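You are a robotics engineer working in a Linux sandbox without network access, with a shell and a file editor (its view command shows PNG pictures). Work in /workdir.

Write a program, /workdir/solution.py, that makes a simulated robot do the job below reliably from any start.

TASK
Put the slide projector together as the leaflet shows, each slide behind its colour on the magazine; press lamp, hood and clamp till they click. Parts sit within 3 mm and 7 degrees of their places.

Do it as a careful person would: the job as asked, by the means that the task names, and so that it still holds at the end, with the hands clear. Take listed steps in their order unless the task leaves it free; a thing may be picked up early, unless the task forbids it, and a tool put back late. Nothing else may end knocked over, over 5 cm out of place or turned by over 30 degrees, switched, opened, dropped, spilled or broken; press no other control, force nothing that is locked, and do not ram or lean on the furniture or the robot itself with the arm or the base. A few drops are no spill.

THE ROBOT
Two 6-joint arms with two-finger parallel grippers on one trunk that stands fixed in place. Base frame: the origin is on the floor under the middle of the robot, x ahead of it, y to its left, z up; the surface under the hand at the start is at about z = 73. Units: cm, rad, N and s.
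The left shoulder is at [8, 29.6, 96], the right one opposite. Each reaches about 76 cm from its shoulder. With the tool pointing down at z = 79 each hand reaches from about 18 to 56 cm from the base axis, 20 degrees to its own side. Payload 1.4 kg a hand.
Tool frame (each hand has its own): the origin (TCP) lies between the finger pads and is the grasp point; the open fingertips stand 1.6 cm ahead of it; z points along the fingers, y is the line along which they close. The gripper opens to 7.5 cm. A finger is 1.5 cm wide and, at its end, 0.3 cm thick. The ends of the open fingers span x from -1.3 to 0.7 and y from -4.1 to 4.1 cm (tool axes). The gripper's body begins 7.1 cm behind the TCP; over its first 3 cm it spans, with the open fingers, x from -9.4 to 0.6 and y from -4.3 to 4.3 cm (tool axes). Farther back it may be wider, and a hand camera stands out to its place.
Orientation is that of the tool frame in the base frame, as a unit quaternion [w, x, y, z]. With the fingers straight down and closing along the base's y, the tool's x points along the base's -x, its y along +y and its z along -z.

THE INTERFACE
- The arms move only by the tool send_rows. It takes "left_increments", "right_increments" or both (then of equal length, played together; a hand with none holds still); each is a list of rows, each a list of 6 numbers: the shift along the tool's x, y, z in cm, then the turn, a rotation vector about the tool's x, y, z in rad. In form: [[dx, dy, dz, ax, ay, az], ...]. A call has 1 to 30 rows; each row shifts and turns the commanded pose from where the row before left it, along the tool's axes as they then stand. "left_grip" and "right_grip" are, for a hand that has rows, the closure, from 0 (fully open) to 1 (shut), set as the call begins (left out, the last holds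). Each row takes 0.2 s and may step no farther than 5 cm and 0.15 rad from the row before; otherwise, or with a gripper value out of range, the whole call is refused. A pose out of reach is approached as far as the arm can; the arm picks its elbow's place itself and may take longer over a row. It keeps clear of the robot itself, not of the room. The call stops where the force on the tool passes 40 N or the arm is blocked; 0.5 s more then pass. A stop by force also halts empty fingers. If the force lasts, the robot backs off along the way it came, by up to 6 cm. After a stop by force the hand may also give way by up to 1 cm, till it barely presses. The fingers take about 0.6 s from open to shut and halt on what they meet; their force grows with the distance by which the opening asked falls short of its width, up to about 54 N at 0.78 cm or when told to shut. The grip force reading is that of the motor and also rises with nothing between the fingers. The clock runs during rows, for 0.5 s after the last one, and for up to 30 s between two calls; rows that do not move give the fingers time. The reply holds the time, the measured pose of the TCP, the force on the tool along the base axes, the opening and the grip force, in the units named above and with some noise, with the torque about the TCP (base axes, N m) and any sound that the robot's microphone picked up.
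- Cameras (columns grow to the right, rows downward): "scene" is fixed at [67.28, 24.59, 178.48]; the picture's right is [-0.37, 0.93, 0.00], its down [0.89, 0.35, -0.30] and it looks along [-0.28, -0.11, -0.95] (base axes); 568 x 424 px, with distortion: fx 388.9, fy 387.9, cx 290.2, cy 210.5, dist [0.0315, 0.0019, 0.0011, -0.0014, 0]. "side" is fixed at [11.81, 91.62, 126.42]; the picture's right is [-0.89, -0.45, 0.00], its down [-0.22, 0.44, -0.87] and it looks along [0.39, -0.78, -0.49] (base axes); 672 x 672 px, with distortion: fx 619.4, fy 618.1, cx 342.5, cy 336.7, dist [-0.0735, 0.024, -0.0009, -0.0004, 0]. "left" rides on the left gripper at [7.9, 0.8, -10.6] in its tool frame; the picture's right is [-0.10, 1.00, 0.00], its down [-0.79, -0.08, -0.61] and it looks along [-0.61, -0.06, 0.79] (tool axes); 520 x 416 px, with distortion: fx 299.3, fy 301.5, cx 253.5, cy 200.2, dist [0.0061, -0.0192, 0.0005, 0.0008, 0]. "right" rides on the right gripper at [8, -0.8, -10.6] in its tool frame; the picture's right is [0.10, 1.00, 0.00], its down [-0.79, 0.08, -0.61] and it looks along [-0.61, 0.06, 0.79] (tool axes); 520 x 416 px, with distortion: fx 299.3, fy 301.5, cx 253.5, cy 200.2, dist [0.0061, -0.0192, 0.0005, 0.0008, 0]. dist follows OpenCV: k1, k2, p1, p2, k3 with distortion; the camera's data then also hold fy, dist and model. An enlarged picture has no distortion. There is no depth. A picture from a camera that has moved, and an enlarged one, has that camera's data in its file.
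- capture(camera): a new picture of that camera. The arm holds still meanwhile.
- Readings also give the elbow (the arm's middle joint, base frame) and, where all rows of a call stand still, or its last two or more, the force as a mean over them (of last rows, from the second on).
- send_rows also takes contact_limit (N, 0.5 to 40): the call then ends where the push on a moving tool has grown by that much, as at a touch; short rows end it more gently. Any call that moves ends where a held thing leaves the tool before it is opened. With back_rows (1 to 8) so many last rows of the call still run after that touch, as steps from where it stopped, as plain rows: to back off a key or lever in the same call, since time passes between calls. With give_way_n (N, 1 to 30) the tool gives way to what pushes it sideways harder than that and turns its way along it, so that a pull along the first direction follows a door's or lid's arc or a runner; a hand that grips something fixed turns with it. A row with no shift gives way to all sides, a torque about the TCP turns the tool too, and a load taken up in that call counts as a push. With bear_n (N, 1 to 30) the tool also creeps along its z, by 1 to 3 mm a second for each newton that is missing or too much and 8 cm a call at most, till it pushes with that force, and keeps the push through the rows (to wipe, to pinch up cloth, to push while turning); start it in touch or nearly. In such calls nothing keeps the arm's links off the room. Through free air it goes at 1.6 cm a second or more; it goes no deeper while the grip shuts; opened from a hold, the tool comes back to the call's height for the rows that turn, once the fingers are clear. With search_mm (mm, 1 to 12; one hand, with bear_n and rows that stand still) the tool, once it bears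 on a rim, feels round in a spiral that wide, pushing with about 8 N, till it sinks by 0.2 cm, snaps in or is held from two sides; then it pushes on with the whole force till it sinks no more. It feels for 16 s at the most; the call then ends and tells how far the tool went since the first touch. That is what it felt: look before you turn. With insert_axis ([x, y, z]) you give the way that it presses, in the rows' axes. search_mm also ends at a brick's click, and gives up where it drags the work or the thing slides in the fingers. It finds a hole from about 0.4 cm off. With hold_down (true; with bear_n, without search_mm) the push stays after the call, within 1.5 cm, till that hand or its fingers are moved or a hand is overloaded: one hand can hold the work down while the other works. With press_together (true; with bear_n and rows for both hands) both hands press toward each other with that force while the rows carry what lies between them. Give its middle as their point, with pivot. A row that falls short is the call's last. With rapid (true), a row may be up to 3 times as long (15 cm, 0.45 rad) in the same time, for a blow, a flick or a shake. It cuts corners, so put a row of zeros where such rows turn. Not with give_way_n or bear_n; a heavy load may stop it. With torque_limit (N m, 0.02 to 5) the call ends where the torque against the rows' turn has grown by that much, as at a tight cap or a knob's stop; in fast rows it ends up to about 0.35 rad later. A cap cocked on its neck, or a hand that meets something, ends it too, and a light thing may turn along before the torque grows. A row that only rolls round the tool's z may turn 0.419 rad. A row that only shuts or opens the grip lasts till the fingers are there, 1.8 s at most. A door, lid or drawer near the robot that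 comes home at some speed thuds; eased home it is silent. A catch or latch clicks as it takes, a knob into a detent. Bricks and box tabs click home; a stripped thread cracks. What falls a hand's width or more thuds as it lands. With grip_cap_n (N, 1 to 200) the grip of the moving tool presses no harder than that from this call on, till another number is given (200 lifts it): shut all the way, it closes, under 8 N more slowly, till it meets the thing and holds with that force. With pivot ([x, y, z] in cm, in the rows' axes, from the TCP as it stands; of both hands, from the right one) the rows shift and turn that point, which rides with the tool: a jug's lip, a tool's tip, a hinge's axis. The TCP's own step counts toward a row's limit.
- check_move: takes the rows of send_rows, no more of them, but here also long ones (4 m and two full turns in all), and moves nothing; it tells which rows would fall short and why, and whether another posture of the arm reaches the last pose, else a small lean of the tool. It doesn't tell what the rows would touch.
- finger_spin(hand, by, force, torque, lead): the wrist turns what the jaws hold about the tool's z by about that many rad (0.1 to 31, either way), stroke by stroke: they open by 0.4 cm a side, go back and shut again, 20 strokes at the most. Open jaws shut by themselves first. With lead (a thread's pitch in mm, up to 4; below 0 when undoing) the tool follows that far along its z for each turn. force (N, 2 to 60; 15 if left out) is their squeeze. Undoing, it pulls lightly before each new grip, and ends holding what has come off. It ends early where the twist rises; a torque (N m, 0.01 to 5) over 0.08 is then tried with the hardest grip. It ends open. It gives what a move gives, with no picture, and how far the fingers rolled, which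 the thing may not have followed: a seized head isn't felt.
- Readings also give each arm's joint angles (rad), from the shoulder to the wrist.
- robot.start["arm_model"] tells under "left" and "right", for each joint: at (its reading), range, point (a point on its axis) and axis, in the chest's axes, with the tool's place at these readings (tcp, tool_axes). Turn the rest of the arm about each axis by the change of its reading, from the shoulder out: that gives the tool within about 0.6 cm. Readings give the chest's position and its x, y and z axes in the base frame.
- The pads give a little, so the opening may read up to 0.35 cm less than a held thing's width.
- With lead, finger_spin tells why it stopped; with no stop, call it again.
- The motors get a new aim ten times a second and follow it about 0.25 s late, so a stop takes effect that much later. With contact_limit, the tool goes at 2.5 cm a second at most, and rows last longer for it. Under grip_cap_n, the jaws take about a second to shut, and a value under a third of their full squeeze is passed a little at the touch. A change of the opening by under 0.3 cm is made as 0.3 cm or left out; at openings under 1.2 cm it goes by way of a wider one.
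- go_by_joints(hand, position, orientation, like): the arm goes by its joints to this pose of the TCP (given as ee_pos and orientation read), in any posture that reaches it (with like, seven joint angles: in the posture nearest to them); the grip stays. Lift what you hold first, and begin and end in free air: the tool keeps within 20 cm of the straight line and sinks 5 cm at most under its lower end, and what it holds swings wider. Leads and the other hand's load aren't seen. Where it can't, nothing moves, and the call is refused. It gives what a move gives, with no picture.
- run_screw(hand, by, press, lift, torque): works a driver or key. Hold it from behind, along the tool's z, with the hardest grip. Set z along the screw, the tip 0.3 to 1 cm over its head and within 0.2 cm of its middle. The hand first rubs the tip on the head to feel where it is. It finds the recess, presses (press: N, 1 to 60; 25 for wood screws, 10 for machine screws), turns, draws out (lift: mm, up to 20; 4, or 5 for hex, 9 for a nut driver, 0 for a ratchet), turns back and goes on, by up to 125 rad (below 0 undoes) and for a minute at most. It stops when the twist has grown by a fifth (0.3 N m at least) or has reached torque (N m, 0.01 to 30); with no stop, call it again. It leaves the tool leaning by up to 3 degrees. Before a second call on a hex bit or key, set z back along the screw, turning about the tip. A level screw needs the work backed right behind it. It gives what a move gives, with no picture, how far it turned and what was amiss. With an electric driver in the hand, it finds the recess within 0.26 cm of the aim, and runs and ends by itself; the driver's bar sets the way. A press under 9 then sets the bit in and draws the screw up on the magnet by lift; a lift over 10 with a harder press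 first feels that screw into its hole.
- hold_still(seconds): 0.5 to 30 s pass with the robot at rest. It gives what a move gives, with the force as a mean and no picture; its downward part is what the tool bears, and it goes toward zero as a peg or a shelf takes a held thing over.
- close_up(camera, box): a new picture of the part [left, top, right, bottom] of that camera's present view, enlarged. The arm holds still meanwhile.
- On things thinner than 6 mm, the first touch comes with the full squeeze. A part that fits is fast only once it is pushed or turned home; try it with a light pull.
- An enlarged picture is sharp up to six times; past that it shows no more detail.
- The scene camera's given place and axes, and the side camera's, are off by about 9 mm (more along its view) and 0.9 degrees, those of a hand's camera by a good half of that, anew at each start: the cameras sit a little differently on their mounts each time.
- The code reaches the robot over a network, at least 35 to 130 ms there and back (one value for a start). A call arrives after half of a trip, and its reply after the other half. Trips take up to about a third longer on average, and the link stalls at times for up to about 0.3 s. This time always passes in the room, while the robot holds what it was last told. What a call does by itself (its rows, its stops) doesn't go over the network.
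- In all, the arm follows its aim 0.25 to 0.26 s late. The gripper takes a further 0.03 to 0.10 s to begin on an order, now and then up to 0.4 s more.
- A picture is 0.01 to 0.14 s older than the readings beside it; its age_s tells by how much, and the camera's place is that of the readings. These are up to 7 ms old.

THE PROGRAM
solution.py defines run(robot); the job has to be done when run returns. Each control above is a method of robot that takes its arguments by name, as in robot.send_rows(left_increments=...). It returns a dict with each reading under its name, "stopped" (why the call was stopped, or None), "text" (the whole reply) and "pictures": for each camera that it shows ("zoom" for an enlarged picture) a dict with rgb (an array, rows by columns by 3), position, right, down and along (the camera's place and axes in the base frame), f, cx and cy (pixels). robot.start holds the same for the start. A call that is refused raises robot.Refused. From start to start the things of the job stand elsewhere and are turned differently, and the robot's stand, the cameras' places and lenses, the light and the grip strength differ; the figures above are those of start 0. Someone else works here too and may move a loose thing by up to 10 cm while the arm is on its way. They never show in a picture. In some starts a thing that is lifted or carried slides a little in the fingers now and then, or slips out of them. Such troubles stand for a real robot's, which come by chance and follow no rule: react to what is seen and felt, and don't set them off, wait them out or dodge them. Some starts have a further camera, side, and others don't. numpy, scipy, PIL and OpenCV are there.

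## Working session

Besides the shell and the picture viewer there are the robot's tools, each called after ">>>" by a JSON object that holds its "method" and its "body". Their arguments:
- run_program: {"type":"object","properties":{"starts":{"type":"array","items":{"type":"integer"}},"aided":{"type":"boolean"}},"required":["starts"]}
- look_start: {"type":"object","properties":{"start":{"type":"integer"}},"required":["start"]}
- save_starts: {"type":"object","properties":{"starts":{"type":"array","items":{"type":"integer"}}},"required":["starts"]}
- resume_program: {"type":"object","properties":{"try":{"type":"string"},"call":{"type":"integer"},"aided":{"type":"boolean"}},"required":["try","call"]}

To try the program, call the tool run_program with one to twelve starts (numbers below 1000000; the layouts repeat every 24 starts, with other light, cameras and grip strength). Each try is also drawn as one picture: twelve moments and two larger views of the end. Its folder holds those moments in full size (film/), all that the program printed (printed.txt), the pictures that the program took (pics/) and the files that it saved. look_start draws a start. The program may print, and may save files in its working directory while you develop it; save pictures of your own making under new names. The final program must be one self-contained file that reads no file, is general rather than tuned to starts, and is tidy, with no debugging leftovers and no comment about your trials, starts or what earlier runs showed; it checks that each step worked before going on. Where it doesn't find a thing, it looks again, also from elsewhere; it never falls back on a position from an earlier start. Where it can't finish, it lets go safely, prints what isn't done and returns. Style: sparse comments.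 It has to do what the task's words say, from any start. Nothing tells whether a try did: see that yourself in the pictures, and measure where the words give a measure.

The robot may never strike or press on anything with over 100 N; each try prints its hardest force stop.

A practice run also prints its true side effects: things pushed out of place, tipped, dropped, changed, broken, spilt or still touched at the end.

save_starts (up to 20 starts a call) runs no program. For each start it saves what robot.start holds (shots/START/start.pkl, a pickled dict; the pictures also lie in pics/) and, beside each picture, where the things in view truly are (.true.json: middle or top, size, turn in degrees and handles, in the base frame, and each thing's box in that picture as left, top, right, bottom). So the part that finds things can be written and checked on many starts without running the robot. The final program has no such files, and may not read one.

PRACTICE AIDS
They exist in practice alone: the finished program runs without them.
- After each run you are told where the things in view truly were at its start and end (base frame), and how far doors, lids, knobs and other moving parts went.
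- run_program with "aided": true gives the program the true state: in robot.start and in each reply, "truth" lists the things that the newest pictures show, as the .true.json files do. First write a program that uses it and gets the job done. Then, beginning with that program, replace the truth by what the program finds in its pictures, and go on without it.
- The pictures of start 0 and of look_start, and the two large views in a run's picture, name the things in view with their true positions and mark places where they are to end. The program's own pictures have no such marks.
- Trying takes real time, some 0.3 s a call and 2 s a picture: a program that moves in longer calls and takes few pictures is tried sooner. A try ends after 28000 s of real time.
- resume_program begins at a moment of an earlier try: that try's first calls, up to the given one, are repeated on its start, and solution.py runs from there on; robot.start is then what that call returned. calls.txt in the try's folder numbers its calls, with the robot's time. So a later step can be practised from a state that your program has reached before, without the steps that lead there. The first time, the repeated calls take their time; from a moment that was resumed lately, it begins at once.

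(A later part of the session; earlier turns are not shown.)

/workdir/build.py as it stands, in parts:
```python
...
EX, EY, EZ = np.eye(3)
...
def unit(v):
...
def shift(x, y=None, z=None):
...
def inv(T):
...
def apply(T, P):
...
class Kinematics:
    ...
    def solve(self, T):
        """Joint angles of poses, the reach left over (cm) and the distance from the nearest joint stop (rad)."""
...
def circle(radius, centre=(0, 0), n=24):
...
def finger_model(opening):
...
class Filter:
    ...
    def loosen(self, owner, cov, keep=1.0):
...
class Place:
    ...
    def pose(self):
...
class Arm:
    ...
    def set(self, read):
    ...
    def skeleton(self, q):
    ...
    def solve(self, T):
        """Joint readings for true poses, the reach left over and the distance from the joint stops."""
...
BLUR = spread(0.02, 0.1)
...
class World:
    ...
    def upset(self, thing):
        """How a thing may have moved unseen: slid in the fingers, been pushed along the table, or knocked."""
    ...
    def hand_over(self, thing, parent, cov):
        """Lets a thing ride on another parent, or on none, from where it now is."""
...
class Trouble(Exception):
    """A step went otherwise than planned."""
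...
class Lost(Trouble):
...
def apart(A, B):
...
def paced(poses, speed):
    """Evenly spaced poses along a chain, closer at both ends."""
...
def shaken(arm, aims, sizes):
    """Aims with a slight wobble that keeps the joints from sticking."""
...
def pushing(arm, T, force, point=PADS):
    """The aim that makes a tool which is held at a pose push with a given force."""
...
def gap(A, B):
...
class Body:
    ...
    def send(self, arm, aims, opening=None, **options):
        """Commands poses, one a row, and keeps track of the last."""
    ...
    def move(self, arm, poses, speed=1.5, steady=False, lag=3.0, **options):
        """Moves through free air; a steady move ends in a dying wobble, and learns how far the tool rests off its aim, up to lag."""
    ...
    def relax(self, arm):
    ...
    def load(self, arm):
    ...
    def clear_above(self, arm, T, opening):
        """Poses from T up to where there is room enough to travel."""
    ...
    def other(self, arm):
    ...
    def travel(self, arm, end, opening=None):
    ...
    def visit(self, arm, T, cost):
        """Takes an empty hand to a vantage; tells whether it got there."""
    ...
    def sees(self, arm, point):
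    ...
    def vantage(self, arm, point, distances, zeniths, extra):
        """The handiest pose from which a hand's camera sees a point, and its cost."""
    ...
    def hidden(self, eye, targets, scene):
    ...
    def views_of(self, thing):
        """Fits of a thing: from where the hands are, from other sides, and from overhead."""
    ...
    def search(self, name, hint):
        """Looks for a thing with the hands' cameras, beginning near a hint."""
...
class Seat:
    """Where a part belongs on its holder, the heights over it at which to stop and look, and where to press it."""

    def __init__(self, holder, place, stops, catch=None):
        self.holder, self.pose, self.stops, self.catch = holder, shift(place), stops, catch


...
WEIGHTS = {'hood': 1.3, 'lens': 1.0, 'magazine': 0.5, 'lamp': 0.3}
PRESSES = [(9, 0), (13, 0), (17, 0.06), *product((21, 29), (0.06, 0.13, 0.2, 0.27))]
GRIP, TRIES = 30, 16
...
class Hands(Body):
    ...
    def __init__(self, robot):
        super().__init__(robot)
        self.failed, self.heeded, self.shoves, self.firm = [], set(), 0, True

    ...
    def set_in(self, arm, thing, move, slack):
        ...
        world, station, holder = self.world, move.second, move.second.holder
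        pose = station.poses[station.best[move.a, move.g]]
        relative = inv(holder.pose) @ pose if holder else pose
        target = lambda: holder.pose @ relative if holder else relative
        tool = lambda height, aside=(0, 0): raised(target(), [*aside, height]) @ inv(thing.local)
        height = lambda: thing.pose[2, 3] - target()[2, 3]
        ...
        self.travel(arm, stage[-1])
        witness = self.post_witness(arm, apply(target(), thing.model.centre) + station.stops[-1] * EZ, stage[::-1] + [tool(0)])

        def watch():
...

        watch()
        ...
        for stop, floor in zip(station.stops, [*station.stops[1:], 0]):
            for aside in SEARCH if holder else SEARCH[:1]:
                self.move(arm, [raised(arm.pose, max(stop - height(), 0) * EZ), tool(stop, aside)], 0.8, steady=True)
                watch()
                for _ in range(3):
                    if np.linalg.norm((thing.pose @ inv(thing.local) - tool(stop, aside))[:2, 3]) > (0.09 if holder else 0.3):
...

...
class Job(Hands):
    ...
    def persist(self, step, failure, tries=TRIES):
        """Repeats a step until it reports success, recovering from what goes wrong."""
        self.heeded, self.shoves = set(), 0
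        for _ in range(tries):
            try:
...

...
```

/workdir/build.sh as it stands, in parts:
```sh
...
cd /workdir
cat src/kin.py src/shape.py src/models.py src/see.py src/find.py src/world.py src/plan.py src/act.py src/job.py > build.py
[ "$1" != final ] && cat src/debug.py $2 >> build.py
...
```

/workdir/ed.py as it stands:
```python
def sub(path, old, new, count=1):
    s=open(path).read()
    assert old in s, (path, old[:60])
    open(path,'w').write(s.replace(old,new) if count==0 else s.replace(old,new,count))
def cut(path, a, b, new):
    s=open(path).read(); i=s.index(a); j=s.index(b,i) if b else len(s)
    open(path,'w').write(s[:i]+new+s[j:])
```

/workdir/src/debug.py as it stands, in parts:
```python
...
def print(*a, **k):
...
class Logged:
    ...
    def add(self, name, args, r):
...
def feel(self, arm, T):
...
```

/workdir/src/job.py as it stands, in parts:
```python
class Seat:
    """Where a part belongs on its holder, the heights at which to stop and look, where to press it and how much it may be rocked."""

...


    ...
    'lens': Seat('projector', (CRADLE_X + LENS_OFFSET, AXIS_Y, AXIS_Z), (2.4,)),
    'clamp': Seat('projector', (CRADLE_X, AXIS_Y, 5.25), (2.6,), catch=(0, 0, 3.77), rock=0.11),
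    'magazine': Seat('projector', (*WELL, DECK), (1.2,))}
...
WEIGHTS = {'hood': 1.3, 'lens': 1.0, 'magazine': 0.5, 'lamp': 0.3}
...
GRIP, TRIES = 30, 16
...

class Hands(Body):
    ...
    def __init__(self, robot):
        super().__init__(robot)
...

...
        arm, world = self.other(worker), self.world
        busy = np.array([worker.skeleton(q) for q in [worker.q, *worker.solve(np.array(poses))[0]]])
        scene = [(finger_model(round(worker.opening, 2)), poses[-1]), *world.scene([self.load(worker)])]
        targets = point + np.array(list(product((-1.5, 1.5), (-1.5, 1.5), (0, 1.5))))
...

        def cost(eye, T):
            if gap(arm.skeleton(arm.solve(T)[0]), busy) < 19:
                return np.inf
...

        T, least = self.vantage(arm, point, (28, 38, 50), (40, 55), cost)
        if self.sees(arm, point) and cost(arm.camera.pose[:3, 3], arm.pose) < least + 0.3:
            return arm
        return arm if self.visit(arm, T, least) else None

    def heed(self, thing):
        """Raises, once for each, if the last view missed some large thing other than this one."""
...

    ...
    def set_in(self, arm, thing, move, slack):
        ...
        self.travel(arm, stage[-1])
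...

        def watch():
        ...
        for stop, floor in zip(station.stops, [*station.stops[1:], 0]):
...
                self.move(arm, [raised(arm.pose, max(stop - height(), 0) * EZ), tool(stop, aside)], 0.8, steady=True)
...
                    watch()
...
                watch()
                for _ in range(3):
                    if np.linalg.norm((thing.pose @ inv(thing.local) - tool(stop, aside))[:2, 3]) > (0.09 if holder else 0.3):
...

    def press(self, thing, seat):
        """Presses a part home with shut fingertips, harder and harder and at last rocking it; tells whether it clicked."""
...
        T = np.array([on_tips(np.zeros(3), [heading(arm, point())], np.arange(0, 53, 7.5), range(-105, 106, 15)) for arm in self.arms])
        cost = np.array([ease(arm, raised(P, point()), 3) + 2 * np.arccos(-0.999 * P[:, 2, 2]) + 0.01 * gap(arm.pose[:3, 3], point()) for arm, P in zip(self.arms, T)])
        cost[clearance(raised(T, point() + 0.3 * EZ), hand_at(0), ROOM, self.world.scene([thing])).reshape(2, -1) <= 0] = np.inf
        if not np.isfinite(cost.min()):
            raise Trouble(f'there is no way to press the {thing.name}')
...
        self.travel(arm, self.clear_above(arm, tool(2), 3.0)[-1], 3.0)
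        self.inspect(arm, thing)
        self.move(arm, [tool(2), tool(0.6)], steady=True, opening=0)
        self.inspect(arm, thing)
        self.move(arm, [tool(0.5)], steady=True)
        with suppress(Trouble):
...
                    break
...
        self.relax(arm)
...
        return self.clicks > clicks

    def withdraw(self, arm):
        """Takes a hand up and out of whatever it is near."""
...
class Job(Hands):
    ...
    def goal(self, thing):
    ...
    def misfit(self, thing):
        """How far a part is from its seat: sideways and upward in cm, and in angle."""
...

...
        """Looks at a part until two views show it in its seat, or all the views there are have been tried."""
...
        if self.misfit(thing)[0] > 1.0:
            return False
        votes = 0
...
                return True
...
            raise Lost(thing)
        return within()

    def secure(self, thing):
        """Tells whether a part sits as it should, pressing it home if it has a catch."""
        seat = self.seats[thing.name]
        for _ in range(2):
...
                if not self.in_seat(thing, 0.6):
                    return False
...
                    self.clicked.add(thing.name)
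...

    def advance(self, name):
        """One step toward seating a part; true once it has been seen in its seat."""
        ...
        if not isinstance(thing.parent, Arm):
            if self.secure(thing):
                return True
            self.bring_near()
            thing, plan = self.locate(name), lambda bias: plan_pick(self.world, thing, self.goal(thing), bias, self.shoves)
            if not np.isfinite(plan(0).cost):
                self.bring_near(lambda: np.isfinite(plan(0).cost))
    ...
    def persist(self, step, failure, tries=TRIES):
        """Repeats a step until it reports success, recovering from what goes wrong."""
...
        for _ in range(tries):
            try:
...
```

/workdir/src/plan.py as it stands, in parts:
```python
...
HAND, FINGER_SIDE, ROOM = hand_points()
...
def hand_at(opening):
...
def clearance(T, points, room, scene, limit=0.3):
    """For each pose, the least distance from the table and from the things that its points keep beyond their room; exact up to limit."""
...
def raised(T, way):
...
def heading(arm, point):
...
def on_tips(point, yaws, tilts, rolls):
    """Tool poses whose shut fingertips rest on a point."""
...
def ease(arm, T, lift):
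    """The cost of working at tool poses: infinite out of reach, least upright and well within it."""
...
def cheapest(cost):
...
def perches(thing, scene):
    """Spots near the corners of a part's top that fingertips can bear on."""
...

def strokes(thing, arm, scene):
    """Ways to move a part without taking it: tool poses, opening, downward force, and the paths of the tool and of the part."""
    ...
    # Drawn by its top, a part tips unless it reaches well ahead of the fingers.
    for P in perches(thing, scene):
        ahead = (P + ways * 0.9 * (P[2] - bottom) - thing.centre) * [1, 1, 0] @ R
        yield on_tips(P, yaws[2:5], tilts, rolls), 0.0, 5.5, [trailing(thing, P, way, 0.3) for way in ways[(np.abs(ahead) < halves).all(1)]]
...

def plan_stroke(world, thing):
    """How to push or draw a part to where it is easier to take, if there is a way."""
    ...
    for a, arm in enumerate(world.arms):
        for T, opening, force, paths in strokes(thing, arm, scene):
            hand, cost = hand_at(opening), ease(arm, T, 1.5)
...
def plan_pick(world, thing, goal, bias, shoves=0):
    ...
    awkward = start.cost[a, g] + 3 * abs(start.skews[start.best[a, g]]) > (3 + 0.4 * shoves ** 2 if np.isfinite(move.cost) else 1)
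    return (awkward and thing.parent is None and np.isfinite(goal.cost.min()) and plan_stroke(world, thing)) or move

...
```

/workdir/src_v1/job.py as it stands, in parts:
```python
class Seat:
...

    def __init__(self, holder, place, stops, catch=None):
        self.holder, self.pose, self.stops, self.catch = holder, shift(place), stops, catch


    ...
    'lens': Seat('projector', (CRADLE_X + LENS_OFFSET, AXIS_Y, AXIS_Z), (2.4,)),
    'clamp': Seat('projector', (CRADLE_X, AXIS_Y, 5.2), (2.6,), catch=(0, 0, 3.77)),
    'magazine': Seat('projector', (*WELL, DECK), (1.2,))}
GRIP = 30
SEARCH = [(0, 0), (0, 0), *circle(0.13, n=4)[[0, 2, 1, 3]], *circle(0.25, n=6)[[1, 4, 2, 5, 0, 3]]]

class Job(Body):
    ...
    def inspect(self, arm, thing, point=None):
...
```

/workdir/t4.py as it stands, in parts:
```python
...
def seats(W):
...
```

```bash
cd /workdir
cat > p.py <<'EOF'
from ed import *
J='src/job.py'
sub(J,'''    def __init__(self, holder, place, stops, catch=None):
        self.holder, self.pose, self.stops, self.catch = holder, shift(place), stops, catch
''','''    def __init__(self, holder, place, stops, catch=None, rock=0.27):
        self.holder, self.pose, self.stops, self.catch, self.rock = holder, shift(place), stops, catch, rock
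''')
sub(J,'the heights over it at which to stop and look, and where to press it.','the heights at which to stop and look, where to press it and how much it may be rocked.')
sub(J,"catch=(0, 0, 3.77)),","catch=(0, 0, 3.77), rock=0.11),")
sub(J,"PRESSES = [(9, 0), (13, 0), (17, 0.06), *product((21, 29), (0.06, 0.13, 0.2, 0.27))]",
      "PRESSES = [(9, 0), (13, 0), (17, 0.2), (21, 0.2), (25, 0.2), *product((21, 29), (0.5, 0.75, 1))]")
cut(J,"    def post_witness(","    def heed(",'''    def post_witness(self, worker, point, poses, shunned=()):
        """Sets the other hand where its camera sees how a part swings between the fingers; returns that arm if it could."""
        arm, world = self.other(worker), self.world
        busy = np.array([worker.skeleton(q) for q in [worker.q, *worker.solve(np.array(poses))[0]]])
        scene = [(finger_model(round(worker.opening, 2)), poses[-1]), *world.scene([self.load(worker)])]
        targets = point + np.array(list(product((-1.5, 1.5), (-1.5, 1.5), (0, 1.5))))
        way = lambda eye: unit((point - eye) * [1, 1, 0])

        def cost(eye, T):
            if gap(arm.skeleton(arm.solve(T)[0]), busy) < 19:
                return np.inf
            aslant = 1 - (way(eye) @ unit(poses[-1][:3, 1] * [1, 1, 0])) ** 2
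            return 3 * self.hidden(eye, targets, scene) + 2 * aslant + 0.5 * (apart(T, arm.pose)[0] > 12) + sum(3 * (way(eye) @ way(e)) ** 6 for e in shunned)

        T, least = self.vantage(arm, point, (28, 38, 50), (40, 55), cost)
        if self.sees(arm, point) and cost(arm.camera.pose[:3, 3], arm.pose) < least + 0.3:
            return arm
        return arm if self.visit(arm, T, least) else None

''')
sub(J,'''        witness = self.post_witness(arm, apply(target(), thing.model.centre) + station.stops[-1] * EZ, stage[::-1] + [tool(0)])
''','''        post = lambda *shunned: self.post_witness(arm, apply(target(), thing.model.centre) + station.stops[-1] * EZ, stage[::-1] + [tool(0)], shunned)
        witness = post()
''')
sub(J,'''            for aside in SEARCH if holder else SEARCH[:1]:
                self.move(arm, [raised(arm.pose, max(stop - height(), 0) * EZ), tool(stop, aside)], 0.8, steady=True)
                watch()
''','''            for n, aside in enumerate(SEARCH if holder else SEARCH[:1]):
                self.move(arm, [raised(arm.pose, max(stop - height(), 0) * EZ), tool(stop, aside)], 0.8, steady=True)
                if n in (2, 7):
                    world.filter.loosen(thing, world.upset(thing))
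                    watch()
                    witness = post(self.other(arm).camera.pose[:3, 3])
                watch()
''')
sub(J,"SEARCH = [(0, 0), (0, 0), *circle(0.13, n=4)[[0, 2, 1, 3]], *circle(0.25, n=6)[[1, 4, 2, 5, 0, 3]]]",
      "SEARCH = [*[(0, 0)] * 3, *circle(0.13, n=4)[[0, 2, 1, 3]], (0, 0), *circle(0.25, n=6)[[1, 4, 2, 5, 0, 3]]]")
cut(J,"    def press(","    def withdraw(",'''    def press(self, thing, seat):
        """Presses a part home with shut fingertips, harder and harder and at last rocking it; tells whether it clicked."""
        point = lambda: apply(thing.pose, seat.catch)
        T = np.array([on_tips(np.zeros(3), [heading(arm, point())], np.arange(0, 53, 7.5), range(-105, 106, 15)) for arm in self.arms])
        cost = np.array([ease(arm, raised(P, point()), 3) + 2 * np.arccos(-0.999 * P[:, 2, 2]) + 0.01 * gap(arm.pose[:3, 3], point()) for arm, P in zip(self.arms, T)])
        cost[clearance(raised(T, point() + 0.3 * EZ), hand_at(0), ROOM, self.world.scene([thing])).reshape(2, -1) <= 0] = np.inf
        if not np.isfinite(cost.min()):
            raise Trouble(f'there is no way to press the {thing.name}')
        for a, tried in self.vain:
            cost[a] += 0.8 * (np.abs(T[a] - tried)[:, :3, :3].max((1, 2)) < 0.5)
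        arm, T = self.arms[a := cheapest(cost)[0]], T[cheapest(cost)]
        tool, tips, clicks = lambda height: raised(T, point() + height * EZ), inv(T)[:3, 3], self.clicks
        self.vain.append((a, T))
        self.travel(arm, self.clear_above(arm, tool(2), 3.0)[-1], 3.0)
        self.inspect(arm, thing)
        self.move(arm, [tool(2), tool(0.6)], steady=True, opening=0)
        self.inspect(arm, thing)
        self.move(arm, [tool(0.5)], steady=True)
        with suppress(Trouble):
            self.feel(arm, tool(-0.3))
            for force, share in PRESSES:
                off = apply(arm.pose, tips) - point()
                if self.clicks > clicks or arm.force[2] > 34 or np.linalg.norm(off[:2]) > 0.8:
                    break
                here = raised(tool(0), np.clip(off, [-0.4, -0.4, -2], [0.4, 0.4, 2]))
                ways = [(0, 0), *circle(share * seat.rock, n=12)[np.arange(13) % 12], (0, 0)]
                aims = paced([arm.aim, *[pushing(arm, here, force * np.array([x, y, -1]), tips) for x, y in ways]], 0.7)
                self.send(arm, aims + shaken(arm, aims[-1:] * 5, [1, 1, 1, 0.8, 0]))
        self.relax(arm)
        self.move(arm, [raised(arm.pose, EZ), *self.clear_above(arm, tool(3), 3.0)], opening=3.0)
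        return self.clicks > clicks

''')
sub(J,"self.failed, self.heeded, self.shoves, self.firm = [], set(), 0, True","self.failed, self.vain, self.heeded, self.shoves, self.firm = [], [], set(), 0, True")
sub(J,"self.heeded, self.shoves = set(), 0\n        for _ in range(tries)","self.vain, self.heeded, self.shoves = [], set(), 0\n        for _ in range(tries)")
cut(J,"    def in_seat(","    def advance(",'''    def in_seat(self, thing, proud=0.0):
        """Looks at a part until two views show it in its seat, or all the views there are have been tried."""
        within = lambda: (self.misfit(thing) < [0.3, 0.3 + proud, 3 if thing.kind == 'hood' else 7]).all()
        if self.misfit(thing)[0] > 1.0:
            return False
        votes = 0
        for n, result in enumerate(self.views_of(thing)):
            votes += int(result.fair) - (result.count > 100 and result.support < 0.25)
            if votes >= 2 - (n > 1) and within():
                return True
        if votes < 1:
            raise Lost(thing)
        return within()

    def secure(self, thing):
        """Tells whether a part sits as it should, pressing it home if it has a catch."""
        seat = self.seats[thing.name]
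        for _ in range(2):
            if seat.catch and thing.name not in self.clicked:
                if not self.in_seat(thing, 0.6):
                    return False
                if self.press(thing, seat):
                    self.clicked.add(thing.name)
        return (not seat.catch or thing.name in self.clicked) and self.in_seat(thing)

''')
EOF
python p.py && cat src/debug.py | sed -n 40,113p; sed -n '/^class Fit/,/^def /p' src/see.py | head -40
```

```text
        out = plain(self, *a, **k)
        if after: print(after(self, out, *a, **k))
        return out
    setattr(cls, name, wrapper)

_confirm = World.confirm
def confirm(self, view, camera, thing, suspect=False):
    before, rel = thing.local, inv(camera.pose) @ thing.pose
    r = _confirm(self, view, camera, thing, suspect)
    d = difference(inv(camera.pose) @ thing.pose, rel)
    print(f"{'  *' if suspect else '   '}{thing.name[:9]}{'' if r.good else '?' if r.fair else '!!'} {r.support:.2f}/{r.count}/c{r.cost:.0f} d={np.linalg.norm(d[:3]):.2f},{np.degrees(np.linalg.norm(d[3:])):.1f}", end='\n' if suspect else ';')
    return r
World.confirm = confirm
def note_view(self, view):
    if not REPLAY:
        with open('views.pkl', 'ab') as f:
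            pickle.dump((LOG.n, view.pose, {n: t.pose for n, t in self.things.items()}, [(a.pose, a.opening) for a in self.arms]), f)
_observe = World.observe
def observe(self, view, camera, focus=None):
    print(f'    @{LOG.n} {camera.parent.side[0] if camera.parent else "top"}', end='')
    r = _observe(self, view, camera, focus)
    if not focus: print()
    note_view(self, view)
    return r
World.observe = observe
_stock = World.take_stock
def take_stock(self, survey, fitted=()):
    before = {n: t.centre for n, t in self.things.items()}
    print(f'  stock @{LOG.n}')
    _stock(self, survey, fitted)
    note_view(self, survey.view)
    if not REPLAY: cv2.imwrite(f'stock{LOG.n}.jpg', survey.view.rgb[:, :, ::-1]); pickle.dump((survey.view.f, survey.view.c), open(f'stock{LOG.n}.pkl', 'wb'))
    news = [f'{n}{t.centre.round(1)}' for n, t in self.things.items() if before and (n not in before or np.linalg.norm(before[n] - t.centre) > 1)]
    print(('' if before else ' ') + 'found', *news, 'missing', [n for n in (*SEATS, *LABELS, 'projector', 'slide tray', 'optics tray', 'leaflet') if n not in self.things])
World.take_stock = take_stock
def shown(plan):
    def wrapper(world, thing, *a):
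        t = time.process_time(); m = plan(world, thing, *a)
        tilt = lambda st: np.degrees(np.arccos(-st.tool(m.a, m.g)[0][2, 2])) if hasattr(st, 'best') and np.isfinite(m.cost) else 0
        if isinstance(m, Stroke): print(f'  plan stroke {"LR"[m.a]} {m.way[-1]} F={m.force} tilt {tilt(m.first):.0f} cost={m.cost:.2f} {time.process_time() - t:.1f}s'); return m
        k = m.first.best[m.a, m.g] if hasattr(m.first, 'best') else 0
        print(f"  {plan.__name__} {'LR'[m.a]} g={m.g} w={m.first.grasps.widths[m.g]:.2f} cost={m.cost:.2f} skew={np.degrees(m.first.skews[k]):.0f} tilts {tilt(m.first):.0f}>{tilt(m.second):.0f}", '' if not a or m.second is a[0] else f'via {m.second.poses[0][:3, 3]} up {m.second.poses[0][2, :3]}', f'{time.process_time() - t:.1f}s')
        return m
    return wrapper
plan_pick, plan_place, plan_haul = map(shown, (plan_pick, plan_place, plan_haul))
for _n in ('approach', 'close_on', 'open_and_leave', 'post_witness', 'set_in', 'search', 'finish'):
    traced(Job, _n, lambda self, *a, _n=_n, **k: f'  {_n} (call {LOG.n})')
traced(Job, 'shove', lambda self, t, m: f'shove {t.name} F={m.force} {t.centre.round(1)} to {m.second.centre.round(1)} by {np.degrees(difference(m.second.pose, t.pose)[5]):.0f}')
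traced(Job, 'press', lambda self, *a: '  press', lambda self, out, t, c: f'  clicked {out}' if out else f'no click {t.name}')
traced(Job, 'in_seat', lambda self, *a: '', lambda self, out, t, p: f'  in_seat {out} {self.misfit(t)} {(inv(self.world[self.seats[t.name].holder].pose) @ t.pose)[:3, 3]}')
traced(Job, 'read_labels', lambda self: '  labels', lambda self, out: f'  labels {list(self.seats)[9:]}')
traced(Job, 'fit_part', lambda self, name: f' == {name} (call {LOG.n}, t={LOG.last["clock"]})')
_feel = Body.feel
def feel(self, arm, T):
    _feel(self, arm, T)
    if self.load(arm): print('    feel left', (arm.pose - T)[:3, 3])
Body.feel = feel
_bear = Body.bear
def bear(self, arm, T, force, *a):
    _bear(self, arm, T, force, *a)
    print('    bear', (arm.pose - T)[:3, 3], np.degrees(difference(arm.pose, T)[3:]).round(1))
Body.bear = bear

_run, REPLAY = run, False
def run(robot):
    global LOG
    LOG = Logged(robot)
    try:
        _run(LOG)
    except Exception:
        print(traceback.format_exc())
    print(f'cpu {time.process_time():.0f} calls {LOG.n}')
    OUT.close()
    _print(*TAIL[:-3][:8], *TAIL[-3:], sep='\n')
class Fit:
    """A pose, the share of its edges that the picture bears out, and what the picture alone tells about it."""

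    def __init__(self, pose, support=0.0, count=0, info=np.zeros((6, 6)), pull=np.zeros(6), cost=0.0):
        self.pose, self.support, self.count, self.info, self.pull, self.cost = pose, support, count, info, pull, cost
        self.merit, self.colour = support - 0.004 * cost, 0.0
        self.good = count >= 25 and support > 0.39 + 6 / count and cost < 30
        self.fair = self.good or (count >= 25 and support > 0.31 + 5 / count and cost < 8)


def difference(T, start):
```

```bash
cd /workdir && export OMP_NUM_THREADS=1 OPENBLAS_NUM_THREADS=1 && cat > p.py <<'EOF'
from ed import *
J='src/job.py'
sub(J,"3 if thing.kind == 'hood' else 7]","3 if proud and thing.kind == 'hood' else 7]")
sub(J,'''            self.feel(arm, tool(-0.3))
''','''            self.feel(arm, tool(-0.3))
            side = np.zeros(3)
''')
sub(J,'''                aims = paced([arm.aim, *[pushing(arm, here, force * np.array([x, y, -1]), tips) for x, y in ways]], 0.7)
                self.send(arm, aims + shaken(arm, aims[-1:] * 5, [1, 1, 1, 0.8, 0]))
''','''                aims = paced([arm.aim, *[pushing(arm, here, side + force * np.array([x, y, -1]), tips) for x, y in ways]], 0.7)
                self.send(arm, aims + shaken(arm, aims[-1:] * 5, [1, 1, 1, 0.8, 0]))
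                side = np.clip(side + 0.6 * arm.force * [1, 1, 0], -5, 5)
''')
sub(J,'''            if self.secure(thing):
                return True
''','''            if self.secure(thing):
                if not thing.parent:
                    self.world.hand_over(thing, self.world[self.seats[name].holder], BLUR)
                return True
''')
sub('src/debug.py',"lambda self, out, t, p: f'  in_seat","lambda self, out, t, p=0: f'  in_seat")
EOF
python p.py
cat > t32.py <<'EOF'
import glob,re,sys,collections
C=collections.Counter()
for r in sorted(sum((glob.glob(f'runs/{n}*') for n in sys.argv[1:]),[])):
    seq=[]
    try: lines=open(r+'/trace.txt').read().split('\n')
    except: continue
    for l in lines:
        m=re.search(r'\*([a-z]+)( \d)?(\?|!!)? ([\d.]+)/(\d+)/',l)
        if m and l.lstrip().startswith('@'): seq.append((m[1],m[3] or '',float(m[4]),int(m[5])))
        elif l.startswith('  in_seat'):
            if seq:
                C[len(seq)]+=1
                if any(s<0.25 and c>100 for _,_,s,c in seq) or len(seq)>3: print(r[5:],l[:40],seq)
            seq=[]
        elif l.strip(): seq=[]
print(C)
EOF
python t32.py 028 030 | cut -c1-260; cat t30.py | head -30
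```

```text
030_start118   in_seat True [0.15 0.03 2.18] [-4.86   [('condenser', '!!', 0.13, 173)]
Counter({2: 382, 1: 103})
import glob,re,os,sys,numpy as np
for r in sorted(sum((glob.glob(f'runs/{n}_*') for n in sys.argv[1:]),[])):
    if not os.path.exists(r+'/trace.txt'): continue
    out=[]; on=False
    for l in open(r+'/trace.txt'):
        if l.startswith(' == '): part=l.split()[1]
        if l.startswith('  press'): on,rows=True,[]
        m=re.match(r'\s+#(\d+) t=\S+ (.) n=(\d+) (\[.*?\]) F(\[.*?\])',l)
        if on and m: rows.append((int(m[1]),np.array(eval(m[4])),np.array(eval(m[5])),'snap' in l or 'click' in l))
        if on and ('clicked True' in l or l.startswith('no click')):
            on=False; k=[i for i,x in enumerate(rows) if x[2][2]>3.5]
            if not k: out.append(f'{part} none'); continue
            p0=rows[k[0]][1]; c=[i for i,x in enumerate(rows) if x[3]]
            walk=max(np.linalg.norm((rows[i][1]-p0)[:2]) for i in k)
            out.append(f'{part} '+(f'{c[0]-k[0]}:{rows[c[0]-1][2][2]:.0f}-{rows[c[0]][2][2]:.0f}N' if c else f'NO#{rows[0][0]} {max(x[2][2] for x in rows):.0f}N')+f' w{walk:.1f}')
    print(r[5:],' | '.join(out))
```

```bash
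cd /workdir && export OMP_NUM_THREADS=1 OPENBLAS_NUM_THREADS=1 && grep -h "^shove" runs/02[6-9]*/trace.txt runs/030*/trace.txt /dev/null -H | sed 's/runs\///;s/\/trace.txt//' | cut -c1-130; cat t4.py | head -50
```

```text
027_start49:shove hood F=0.0 [58.9 36.3 78.1] to [56.5 28.2 78.1] by -16
027_start53:shove hood F=0.0 [75.5 38.  78. ] to [76.5 31.8 78. ] by -42
027_start64:shove hood F=4.0 [65.5 31.6 78.1] to [57.  32.  78.1] by -15
027_start66:shove hood F=0.0 [69.6 47.4 78. ] to [74.7 43.7 78. ] by -42
027_start71:shove hood F=0.0 [66.  38.6 78.1] to [70.9 34.5 78.1] by -42
028_start77:shove hood F=4.0 [75.3 40.6 78. ] to [71.4 48.9 78. ] by -11
028_start77:shove hood F=4.0 [75.8 40.9 77.9] to [72.  49.1 77.9] by -11
028_start88:shove hood F=4.0 [65.5 32.2 78. ] to [57.1 32.6 78. ] by -15
028_start88:shove hood F=4.0 [65.8 31.4 77.9] to [57.8 35.1 77.9] by -13
028_start88:shove hood F=4.0 [65.9 30.7 77.9] to [58.  34.4 77.9] by -13
028_start88:shove hood F=4.0 [66.4 30.1 77.9] to [58.4 33.7 77.9] by -14
028_start90:shove hood F=4.0 [70.6 46.1 78.1] to [62.7 42.5 78.1] by 14
028_start90:shove hood F=4.0 [70.5 45.9 78.1] to [62.6 42.4 78.1] by 14
028_start90:shove hood F=4.0 [70.2 45.8 78.1] to [62.2 42.3 78.1] by 14
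028_start90:shove hood F=4.0 [70.  45.7 78.1] to [62.  42.2 78.1] by 14
028_start93:shove hood F=0.0 [62.9 28.2 78.1] to [57.7 20.4 78.1] by -18
028_start94:shove hood F=4.0 [73.8 30.8 78.1] to [67.5 36.3 78.1] by -15
028_start94:shove hood F=4.0 [72.7 29.9 78. ] to [67.6 27.5 78. ] by 5
028_start94:shove hood F=4.0 [72.7 29.9 78. ] to [64.3 32.5 78. ] by 5
028_start94:shove hood F=4.0 [66.5 33.7 78.1] to [58.5 33.9 78.1] by -3
028_start94:shove hood F=0.0 [59.  33.8 78.1] to [58.4 31.3 78.1] by -17
028_start94:shove hood F=0.0 [59.4 31.3 78.1] to [58.5 33.1 78.1] by 13
028_start94:shove hood F=0.0 [59.3 33.1 78.1] to [58.6 34.2 78.1] by 8
028_start94:shove hood F=0.0 [59.1 34.2 78.1] to [58.4 31.1 78.1] by -21
028_start94:shove hood F=0.0 [59.8 31.1 78.1] to [58.6 33.3 78.1] by 17
028_start94:shove hood F=0.0 [59.7 33.5 78.1] to [58.4 35.  78.1] by 13
028_start94:shove hood F=0.0 [59.2 35.2 78.1] to [57.7 36.4 78.1] by 13
028_start95:shove hood F=4.0 [65.8 38.4 78.1] to [57.3 42.2 78.1] by -10
030_start101:shove hood F=5.5 [75.9 38.  78. ] to [72.1 46.3 78. ] by -11
030_start101:shove hood F=5.5 [76.3 38.7 78. ] to [69.6 32.1 78. ] by 10
030_start114:shove hood F=5.5 [71.4 45.4 78.1] to [62.6 46.1 78.1] by -13
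030_start114:shove hood F=5.5 [71.1 45.5 78.1] to [63.2 42.9 78.1] by -15
030_start114:shove hood F=5.5 [71.1 45.4 78.1] to [62.4 46.  78.1] by -14
030_start114:shove hood F=5.5 [71.  45.4 78.1] to [62.9 41.7 78.1] by 13
030_start117:shove hood F=0.0 [62.2 28.1 78.2] to [57.  20.3 78.2] by -18
030_start118:shove lens F=3.5 [77.8 -6.7 75.2] to [ 76.4 -14.6  75.2] by 0
from lib import *
import time
def world_of(s):
    D,out=pickle.load(open(f'v/det{s}.pkl','rb')); W=World(startof(s)); W.outline=out
    for n,T in D.items(): W.put(n,T,spread(.1,1))
    for n in ('mirror','filter',*LABELS): W[n].parent=Place(np.eye(4))
    return W
def seats(W):
    P=W['projector'].pose; M=P@shift(*WELL,DECK)
    return [(n,P@s.pose,s.stops) for n,s in SEATS.items()]+[(c,M@shift(1.5*(k-3),0,2.875),(2.7,)) for k,c in enumerate(LABELS)]
def runplan(W,only=None):
    line=''; tot=0
    for n,G,stops in seats(W):
        t=W[n]; goal=Station(t.kind,[G@S for S in ALIKE[t.kind]],DROP_GAP,stops=stops)
        if n in LABELS[1:-1] or (only and n not in only): t.local=G; continue
        m=plan_pick(W,t,goal,0)
        if not np.isfinite(m.cost):
            new=lambda: Station(t.kind,[dict((a,b) for a,b,_ in seats(W))[n]@S for S in ALIKE[t.kind]],DROP_GAP,stops=stops)
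            step=plan_pull(W,[],lambda: np.isfinite(plan_pick(W,t,new(),0).cost))
            if step is not None: W['projector'].local=raised(W['projector'].local,step); goal=new(); m=plan_pick(W,t,goal,0); line+=f' pull{step[:2]}'
        for _ in range(3):
            if isinstance(m,Stroke): line+=f' drag{m.force:.0f}N{np.linalg.norm(m.way[-1]):.0f}cm/{np.degrees(np.arccos(-m.first.tool(m.a,0)[0][2,2])):.0f}/{m.cost:.1f}'; t.local=m.second.pose; m=plan_pick(W,t,goal,0)
        tot+=min(m.cost,20)
        if isinstance(m,Stroke): line+=' STILL'
        elif np.isfinite(m.cost):
            k=m.first.best[m.a,m.g]
            if m.cost>3 or line[-20:].count('drag') or m.second is not goal: line+=f" {n[:4]}{'' if m.second is goal else '*'}{'~' if m.first.skews[k] else '!' if m.first.extra[k] else ''}{m.cost:.1f}"
        else: line+=f" {n[:4].upper()}:"+('s' if not np.isfinite(m.first.cost.min()) else '')+('g' if not np.isfinite(goal.cost.min()) else '')
        t.local=G
    return line,tot
if __name__=='__main__':
  for s in map(int,sys.argv[1:]):
        t0=time.time(); W=world_of(s); P=W['projector']
        X=float(os.environ.get('X',99)); edge=W.outline[:,0].min()
        d=0*max(X-P.local[0,3], edge+1-apply(P.pose,P.model.points)[:,0].min())
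        P.local=shift(min(d,0),0,0)@P.local
        step=plan_pull(W,[]); txt=''
        if step is not None:
            h=plan_haul(W,step,0); txt=f"pull {step[:2]} {'LR'[h.a]} w={h.first.grasps.widths[h.g]} c={h.cost:.1f} tilt={np.degrees(np.arccos(-h.first.tool(h.a,h.g)[0][2,2])):.0f} |"
            if np.isfinite(h.cost): P.local=raised(P.local,step)
        line,tot=runplan(W); print(s,f'x={P.local[0,3]:.0f}',txt,line,f'{time.time()-t0:.0f}s',flush=True)
```

```bash
cd /workdir && export OMP_NUM_THREADS=1 OPENBLAS_NUM_THREADS=1 && cat > p.py <<'EOF'
from ed import *
P='src/plan.py'
sub(P,"def strokes(thing, arm, scene):","def strokes(thing, arm, scene, by_top):")
sub(P,"    for P in perches(thing, scene):\n","    for P in perches(thing, scene) if by_top else ():\n")
sub(P,"def plan_stroke(world, thing):","def plan_stroke(world, thing, by_top):")
sub(P,"in strokes(thing, arm, scene):","in strokes(thing, arm, scene, by_top):")
sub(P,"    return (awkward and thing.parent is None and np.isfinite(goal.cost.min()) and plan_stroke(world, thing)) or move",
"    by_top = thing.kind != 'hood' or not np.isfinite(move.cost)\n    return (awkward and thing.parent is None and np.isfinite(goal.cost.min()) and plan_stroke(world, thing, by_top)) or move")
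EOF
python p.py; cat all24.sh; timeout 560 bash all24.sh t4.py 2>&1 | sort -n | cut -c1-200
```

```text
export OMP_NUM_THREADS=1 OPENBLAS_NUM_THREADS=1
python $1 $(seq 0 11) > v/o1.txt 2>&1 & python $1 $(seq 12 23) > v/o2.txt 2>&1; wait; cat v/o1.txt v/o2.txt
0 x=40 pull [-11.   0.] L w=0.8 c=0.3 tilt=22 |  lamp*!5.4 clam*3.9 9s
1 x=40 pull [-9.  0.] L w=0.8 c=0.3 tilt=23 |  drag0N11cm/35/0.5 hood0.4 clam*7.6 6s
2 x=47   lamp*!3.7 4s
3 x=41 pull [-9.  2.] L w=0.8 c=0.3 tilt=23 |  lamp*!4.4 clam*8.8 5s
4 x=46 pull [-8. -2.] L w=0.8 c=0.6 tilt=38 |  lamp*!4.4 hood3.5 clam*11.7 7s
5 x=48 pull [-11.  -2.] L w=0.8 c=1.0 tilt=45 |  lamp*!4.8 hood*~13.6 clam*5.4 5s
6 x=46 pull [-9. -2.] R w=0.8 c=0.5 tilt=30 |  lamp*!4.5 cond*4.2 clam*9.8 7s
7 x=50 pull [-6.  4.] R w=0.8 c=0.9 tilt=46 |  lamp*!4.5 clam*10.4 5s
8 x=47   hood*3.8 3s
9 x=41 pull [-8. -4.] L w=0.8 c=0.3 tilt=15 |  clam*5.4 4s
10 x=40 pull [-11.  -4.] L w=0.8 c=0.3 tilt=22 |  lamp*!5.5 cond*4.5 clam*6.4 6s
11 x=43 pull [-8.  2.] R w=0.8 c=0.3 tilt=23 |  lamp*!4.5 clam*6.1 5s
12 x=46   lamp*!5.4 lens!3.4 7s
13 x=48 pull [-7. -4.] L w=0.8 c=0.4 tilt=30 |  lamp*!4.7 clam*14.4 10s
14 x=48 pull [-6. -4.] R w=0.8 c=1.8 tilt=53 |  lamp!3.2 hood*4.4 lens*!6.7 clam*10.3 5s
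15 x=45   lamp*!4.1 3s
16 x=41 pull [-9. -2.] R w=0.8 c=0.4 tilt=30 |  lamp*!4.6 drag0N11cm/55/5.3 drag0N11cm/45/0.4 hood1.7 6s
17 x=44 pull [-9.  0.] L w=0.8 c=0.5 tilt=30 |  lamp*!3.9 3s
18 x=43 pull [-11.   0.] L w=0.8 c=0.4 tilt=30 |  cond*5.3 drag0N11cm/55/8.7 drag0N11cm/60/5.6 drag0N10cm/60/1.3 hood0.4 lens!4.0 clam*8.2 10s
19 x=48   lamp*!6.2 hood*4.0 clam*5.2 5s
20 x=48 pull [-7. -2.] R w=0.8 c=0.3 tilt=22 |  lamp*!4.6 cond*3.5 clam*8.7 6s
21 x=44 pull [-7.  0.] R w=0.8 c=0.5 tilt=30 |  lamp*!6.1 drag0N11cm/45/0.6 hood*6.3 clam*9.1 7s
22 x=47 pull [-16.   0.] L w=0.8 c=1.7 tilt=53 |  lamp*!5.4 cond3.0 drag4N9cm/65/7.2 lens!2.3 6s
23 x=48 pull [-7.  4.] L w=0.8 c=0.4 tilt=30 |  drag0N8cm/55/6.8 hood~5.7 clam*12.4 maga*3.8 10s
```

```bash
cd /workdir && cat src/see.py | sed -n 1,110p; sed -n 1,40p src/debug.py
```

```text
import cv2
from numpy.lib.stride_tricks import sliding_window_view
from scipy.optimize import linear_sum_assignment

TONE = np.log(np.array(list(COLOURS.values())) + 25.0)
VAGUE = np.isin(list(COLOURS), ('unknown', 'glass', 'steel'))


def moved(T, delta):
    """T shifted by delta[:3] and turned about its own origin by delta[3:], both in the base's axes."""
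    return frame(rot(delta[3:]) @ T[:3, :3], T[:3, 3] + delta[:3])


def sample(image, uv):
    flat = uv.reshape(-1, 2).astype(np.float32)
    flat = np.concatenate([flat, np.zeros((512 - len(flat) % 512, 2), np.float32)]).reshape(-1, 512, 2)
    out = cv2.remap(image, flat[..., 0], flat[..., 1], cv2.INTER_LINEAR, borderMode=cv2.BORDER_REPLICATE)
    return out.reshape(-1, *image.shape[2:])[:uv.size // 2].reshape(*uv.shape[:-1], *image.shape[2:])


class View:
    """An undistorted picture with the pose of its camera."""

    def __init__(self, picture, pose):
        self.rgb, self.pose = picture['rgb'], pose
        self.f, self.c = float(picture['f']), np.array([picture['cx'], picture['cy']], float)
        self.size = np.array(self.rgb.shape[1::-1])
        self.log = np.log(cv2.GaussianBlur(self.rgb.astype(np.float32), (0, 0), 0.8) + 25)

    @property
    def eye(self):
        return self.pose[:3, 3]

    def depth(self, P):
        return (P - self.eye) @ self.pose[:3, 2]

    def project(self, P):
        Q = (P - self.eye) @ self.pose[:3, :3]
        return Q[..., :2] / np.maximum(Q[..., 2:], 1e-3) * self.f + self.c

    def rays(self, uv):
        return unit(np.concatenate([(uv - self.c) / self.f, np.ones(uv.shape[:-1] + (1,))], -1)) @ self.pose[:3, :3].T

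    def on_level(self, uv, z):
        rays = self.rays(np.asarray(uv, float))
        return self.eye + rays * (z - self.eye[2]) / np.minimum(rays[..., 2:], -1e-3)

    def holds(self, uv, margin=3):
        return ((uv >= margin) & (uv <= self.size - 1 - margin)).all(-1)

    def slopes(self, cell):
        soft = cv2.GaussianBlur(self.log, (0, 0), 0.45 * cell)
        return [cv2.Sobel(soft, -1, x, 1 - x, scale=cell / 16) for x in (1, 0)]

    def cast(self, uv, scene):
        return cast(self.eye, self.rays(uv), scene)


class Edges:
    """Points along the edges of a model that a view should show, with the step in colour expected at each."""

    def __init__(self, view, model, T, others=(), spacing=6.0, limit=900, gap=1.5):
        eye = apply(inv(T), view.eye)
        f1, f2 = ((eye - model.a) * model.n1).sum(1) > 0, ((eye - model.a) * model.n2).sum(1) > 0
        A, B = apply(T, model.a), apply(T, model.b)
        index = np.flatnonzero(((f1 != f2) | (model.crease & f1)) & (view.depth(A) > 1) & (view.depth(B) > 1))
        length = np.minimum(np.linalg.norm(view.project(A[index]) - view.project(B[index]), axis=1), 2000)
        ends = np.cumsum(length)
        at = np.arange(spacing / 2, ends[-1] if len(ends) else 0, spacing)
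        k = np.searchsorted(ends, at)
        index, part = index[k], 1 - (ends[k] - at) / length[k]
        P = A[index] + (B - A)[index] * part[:, None]
        keep = np.flatnonzero(view.holds(view.project(P), 5))
        keep = keep[np.linspace(0, len(keep) - 1, min(len(keep), 2 * limit)).astype(int)]
        self.index, self.part, self.model = index[keep], part[keep], model
        P, uv, normal = self.place(view, T)
        n = len(P)
        reach, which, solid, paint, facing = [x.reshape(2, n, *x.shape[1:]) for x in view.cast(np.concatenate([uv - gap * normal, uv + gap * normal]), [(model, T), *others])]
        distance = np.linalg.norm(P - view.eye, axis=1)
        slack = 0.03 + 8 * gap * distance / view.f
        own = (which == 0) & (solid == model.owner[self.index]) & (np.abs(reach - distance) < slack)
        seen = own.any(0) & (reach > distance - slack).all(0)
        tone = TONE[paint] + 0.22 * (facing[..., 2:] - 1)
        step = tone[1] - tone[0]
        size = np.linalg.norm(step, axis=1) / np.sqrt(3)
        vague = VAGUE[paint].any(0)
        same = (paint[0] == paint[1]) & ~vague
        seen &= ~(same & ((facing[0] * facing[1]).sum(1) > 0.9))
        self.weight = np.where(same, 0.4, np.where(vague, 0.7, 1.0))
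        self.step = np.where((~vague & ~same & (size > 0.2))[:, None], step / (3 * size[:, None] ** 2 + 1e-9) ** 0.5, 0).astype(np.float32)
        self.paint, self.own = paint.T, own.T
        keep = np.flatnonzero(seen)
        self.select(keep[np.linspace(0, len(keep) - 1, min(len(keep), limit)).astype(int)])

    def select(self, keep):
        for name in ('index', 'part', 'weight', 'step', 'paint', 'own'):
            setattr(self, name, getattr(self, name)[keep])

    def place(self, view, T, model=None):
        model = model or self.model
        A, B = model.a[self.index], model.b[self.index]
        P = apply(T, A + (B - A) * self.part[:, None])
        uv = view.project(P)
        t = view.project(P + 0.01 * unit(B - A) @ T[:3, :3].T) - uv
        return P, uv, unit(np.column_stack([-t[:, 1], t[:, 0]]) + 1e-12)

    def profiles(self, view, uv, normal, reach):
        """How much each place along the normals, out to reach pixels, looks like the expected edge (0 to 1)."""


# ---- development only ----
import pickle, time, traceback
np.set_printoptions(precision=2, suppress=True, linewidth=200)

_print, OUT, TAIL = print, open('trace.txt', 'w'), []
def print(*a, **k):
    _print(*a, **k, file=OUT, flush=True)
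    text = ' '.join(map(str, a))
    if not text.startswith(' ') and text: TAIL.append(text[-200:].replace('\n', ' | '))

class Logged:
    def __init__(self, robot):
        self.robot, self.start, self.Refused, self.n, self.last = robot, robot.start, robot.Refused, 0, robot.start
        self.add('start', {}, robot.start)
    def add(self, name, args, r):
        d = {k: v for k, v in r.items() if k != 'pictures'}
        d['pictures'] = {c: {k: v for k, v in p.items() if k != 'rgb'} for c, p in r.get('pictures', {}).items()}
        if not REPLAY:
            with open('log.pkl', 'ab') as f:
                pickle.dump((name, args, d), f)
    def __getattr__(self, name):
        def call(**k):
            self.n += 1
            r = getattr(self.robot, name)(**k)
            self.add(name, k, r); self.last = r if 'clock' in r else self.last
            if name == 'send_rows':
                h = 'left' if 'left_increments' in k else 'right'
                extra = [l[:230] for l in r['text'].split('\n') if not l.startswith(('left_', 'right_', 'clock', 'chest', 'left joints allow', 'right joints allow'))]
                print(f"    #{self.n} t={r['clock']} {h[0]} n={len(k[h + '_increments'])} {r[h + '_ee_pos']} F{r[h + '_wrist_force']} op={r[h + '_opening']}/{r[h + '_grasp_force']}", r['stopped'] or '', *extra)
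            return r
        return call

def traced(cls, name, show, after=None):
    plain = getattr(cls, name)
    def wrapper(self, *a, **k):
        text = show(self, *a, **k)
        if text: print(text)
        out = plain(self, *a, **k)
```

```bash
cd /workdir && sed -n '/^class Model/,$p' src/shape.py; grep -n "NEAR\b" src/shape.py | head -3
```

```text
class Model:
    def __init__(self, solids):
        self.solids = solids
        drawn = [(k, s) for k, s in enumerate(solids) if s.drawn] or [(0, solids[0])]
        for name in ('a', 'b', 'n1', 'n2', 'crease'):
            setattr(self, name, np.concatenate([getattr(s, name) for _, s in drawn]))
        self.owner = np.concatenate([np.full(len(s.a), k) for k, s in drawn])
        self.low = np.array([s.points.min(0) for s in solids])
        self.high = np.array([s.points.max(0) for s in solids])
        self.points = np.concatenate([s.points for s in solids])
        self.corners = np.array(list(product(*zip(self.low.min(0), self.high.max(0)))))
        self.centre = self.corners.mean(0)
        self.radius = np.linalg.norm(self.points - self.centre, axis=1).max()
        size = self.high - self.low
        area = np.bincount([PAINTS[s.paint] for s in solids], (size * np.roll(size, 1, 1)).sum(1))
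        self.shares = {k: a / area.sum() for k, a in enumerate(area) if a and k > PAINTS['glass']}
        self.field = None

    def distance(self, P):
        """Distance of points from the body, up to NEAR, read from a grid that is made at first use."""
        cell, corner = max(0.06, self.radius / 170), self.low.min(0) - NEAR
        if self.field is None:
            self.field = np.full(((self.high.max(0) + NEAR - corner) / cell + 1).astype(int), NEAR, np.float16)
            for s, low, high in zip(self.solids, self.low, self.high):
                lo, hi = ((low - NEAR - corner) / cell + 1e-6).astype(int), ((high + NEAR - corner) / cell + 1 - 1e-6).astype(int)
                X = np.ix_(*[np.float32(c + cell * np.arange(a, b)) for c, a, b in zip(corner, lo, hi)])
                d = np.sqrt(sum(np.maximum(np.maximum(float(a) - x, x - float(b)), 0) ** 2 for x, a, b in zip(X, low, high)))
                for n, offset in zip(s.normals.tolist(), s.offsets.tolist()) if s.slanted else ():
                    d = np.maximum(d, n[0] * X[0] + n[1] * X[1] + (n[2] * X[2] - offset))
                part = self.field[lo[0]:hi[0], lo[1]:hi[1], lo[2]:hi[2]]
                part[:] = np.minimum(part, d)
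        i, j, k = np.moveaxis(((P - corner) / cell + 0.5).astype(np.int32), -1, 0)
        return self.field.ravel()[np.ravel_multi_index((i, j, k), self.field.shape, mode='clip')].astype(np.float32)

    @lru_cache(None)
    def skin(self, spacing):
        """Points along the edges and across the faces of the body."""
        out = []
        for s, low, high in zip(self.solids, self.low, self.high):
            grid = np.stack(np.meshgrid(*[np.linspace(a, b, int((b - a) / spacing) + 2) for a, b in zip(low, high)]), -1).reshape(-1, 3)
            depth = (grid @ s.normals.T - s.offsets).max(1)
            steps = np.linspace(0, 1, int((high - low).max() / spacing) + 2)[:, None, None]
            out += [grid[np.abs(depth) < 0.05], (s.a + steps * (s.b - s.a)).reshape(-1, 3)]
        out = np.concatenate(out)
        out = out[np.unique(np.rint(out / (0.8 * spacing)), axis=0, return_index=True)[1]]
        return out[bunched(out)]


def cast(origin, rays, scene):
    """First hits of unit rays on a list of (model, pose) before the table: range, model, solid, paint and normal."""
    n = len(rays)
    reach, normal = np.full(n, 1e4), np.tile(EZ, (n, 1))
    which, solid, paint = np.full(n, -1), np.full(n, -1), np.where(rays[:, 2] < -0.2, PAINTS['table'], 0)
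    for k, (model, T) in enumerate(scene):
        o, D = (origin - T[:3, 3]) @ T[:3, :3], rays @ T[:3, :3]
        c = model.centre - o
        near = np.flatnonzero(c @ c - (D @ c) ** 2 < model.radius ** 2)
        if not len(near):
            continue
        slope = (1 / (D[near] + 1e-9)).astype(np.float32)
        enter, leave = -np.inf, np.inf
        for i in range(3):
            t0 = (model.low[:, i] - o[i] - 1e-3).astype(np.float32)[:, None] * slope[:, i]
            t1 = (model.high[:, i] - o[i] + 1e-3).astype(np.float32)[:, None] * slope[:, i]
            enter, leave = np.maximum(enter, np.minimum(t0, t1)), np.minimum(leave, np.maximum(t0, t1))
        inside = (enter < leave) & (leave > 0) & (enter < reach[near])
        for j in np.flatnonzero(inside.any(1)):
            s, i = model.solids[j], near[inside[j]]
            along = D[i] @ s.normals.T + 1e-12
            t = (s.offsets - s.normals @ o) / along
            front = np.where(along < 0, t, -np.inf)
            face, first = front.argmax(1), front.max(1)
            hit = (first < np.where(along > 0, t, np.inf).min(1)) & (first > 0) & (first < reach[i] - 1e-4)
            i = i[hit]
            reach[i], which[i], solid[i], paint[i], normal[i] = first[hit], k, j, PAINTS[s.paint], s.normals[face[hit]] @ T[:3, :3].T
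    return reach, which, solid, paint, normal
3:NEAR, BUNCH = 2.5, 12
101:        """Distance of points from the body, up to NEAR, read from a grid that is made at first use."""
102:        cell, corner = max(0.06, self.radius / 170), self.low.min(0) - NEAR
```

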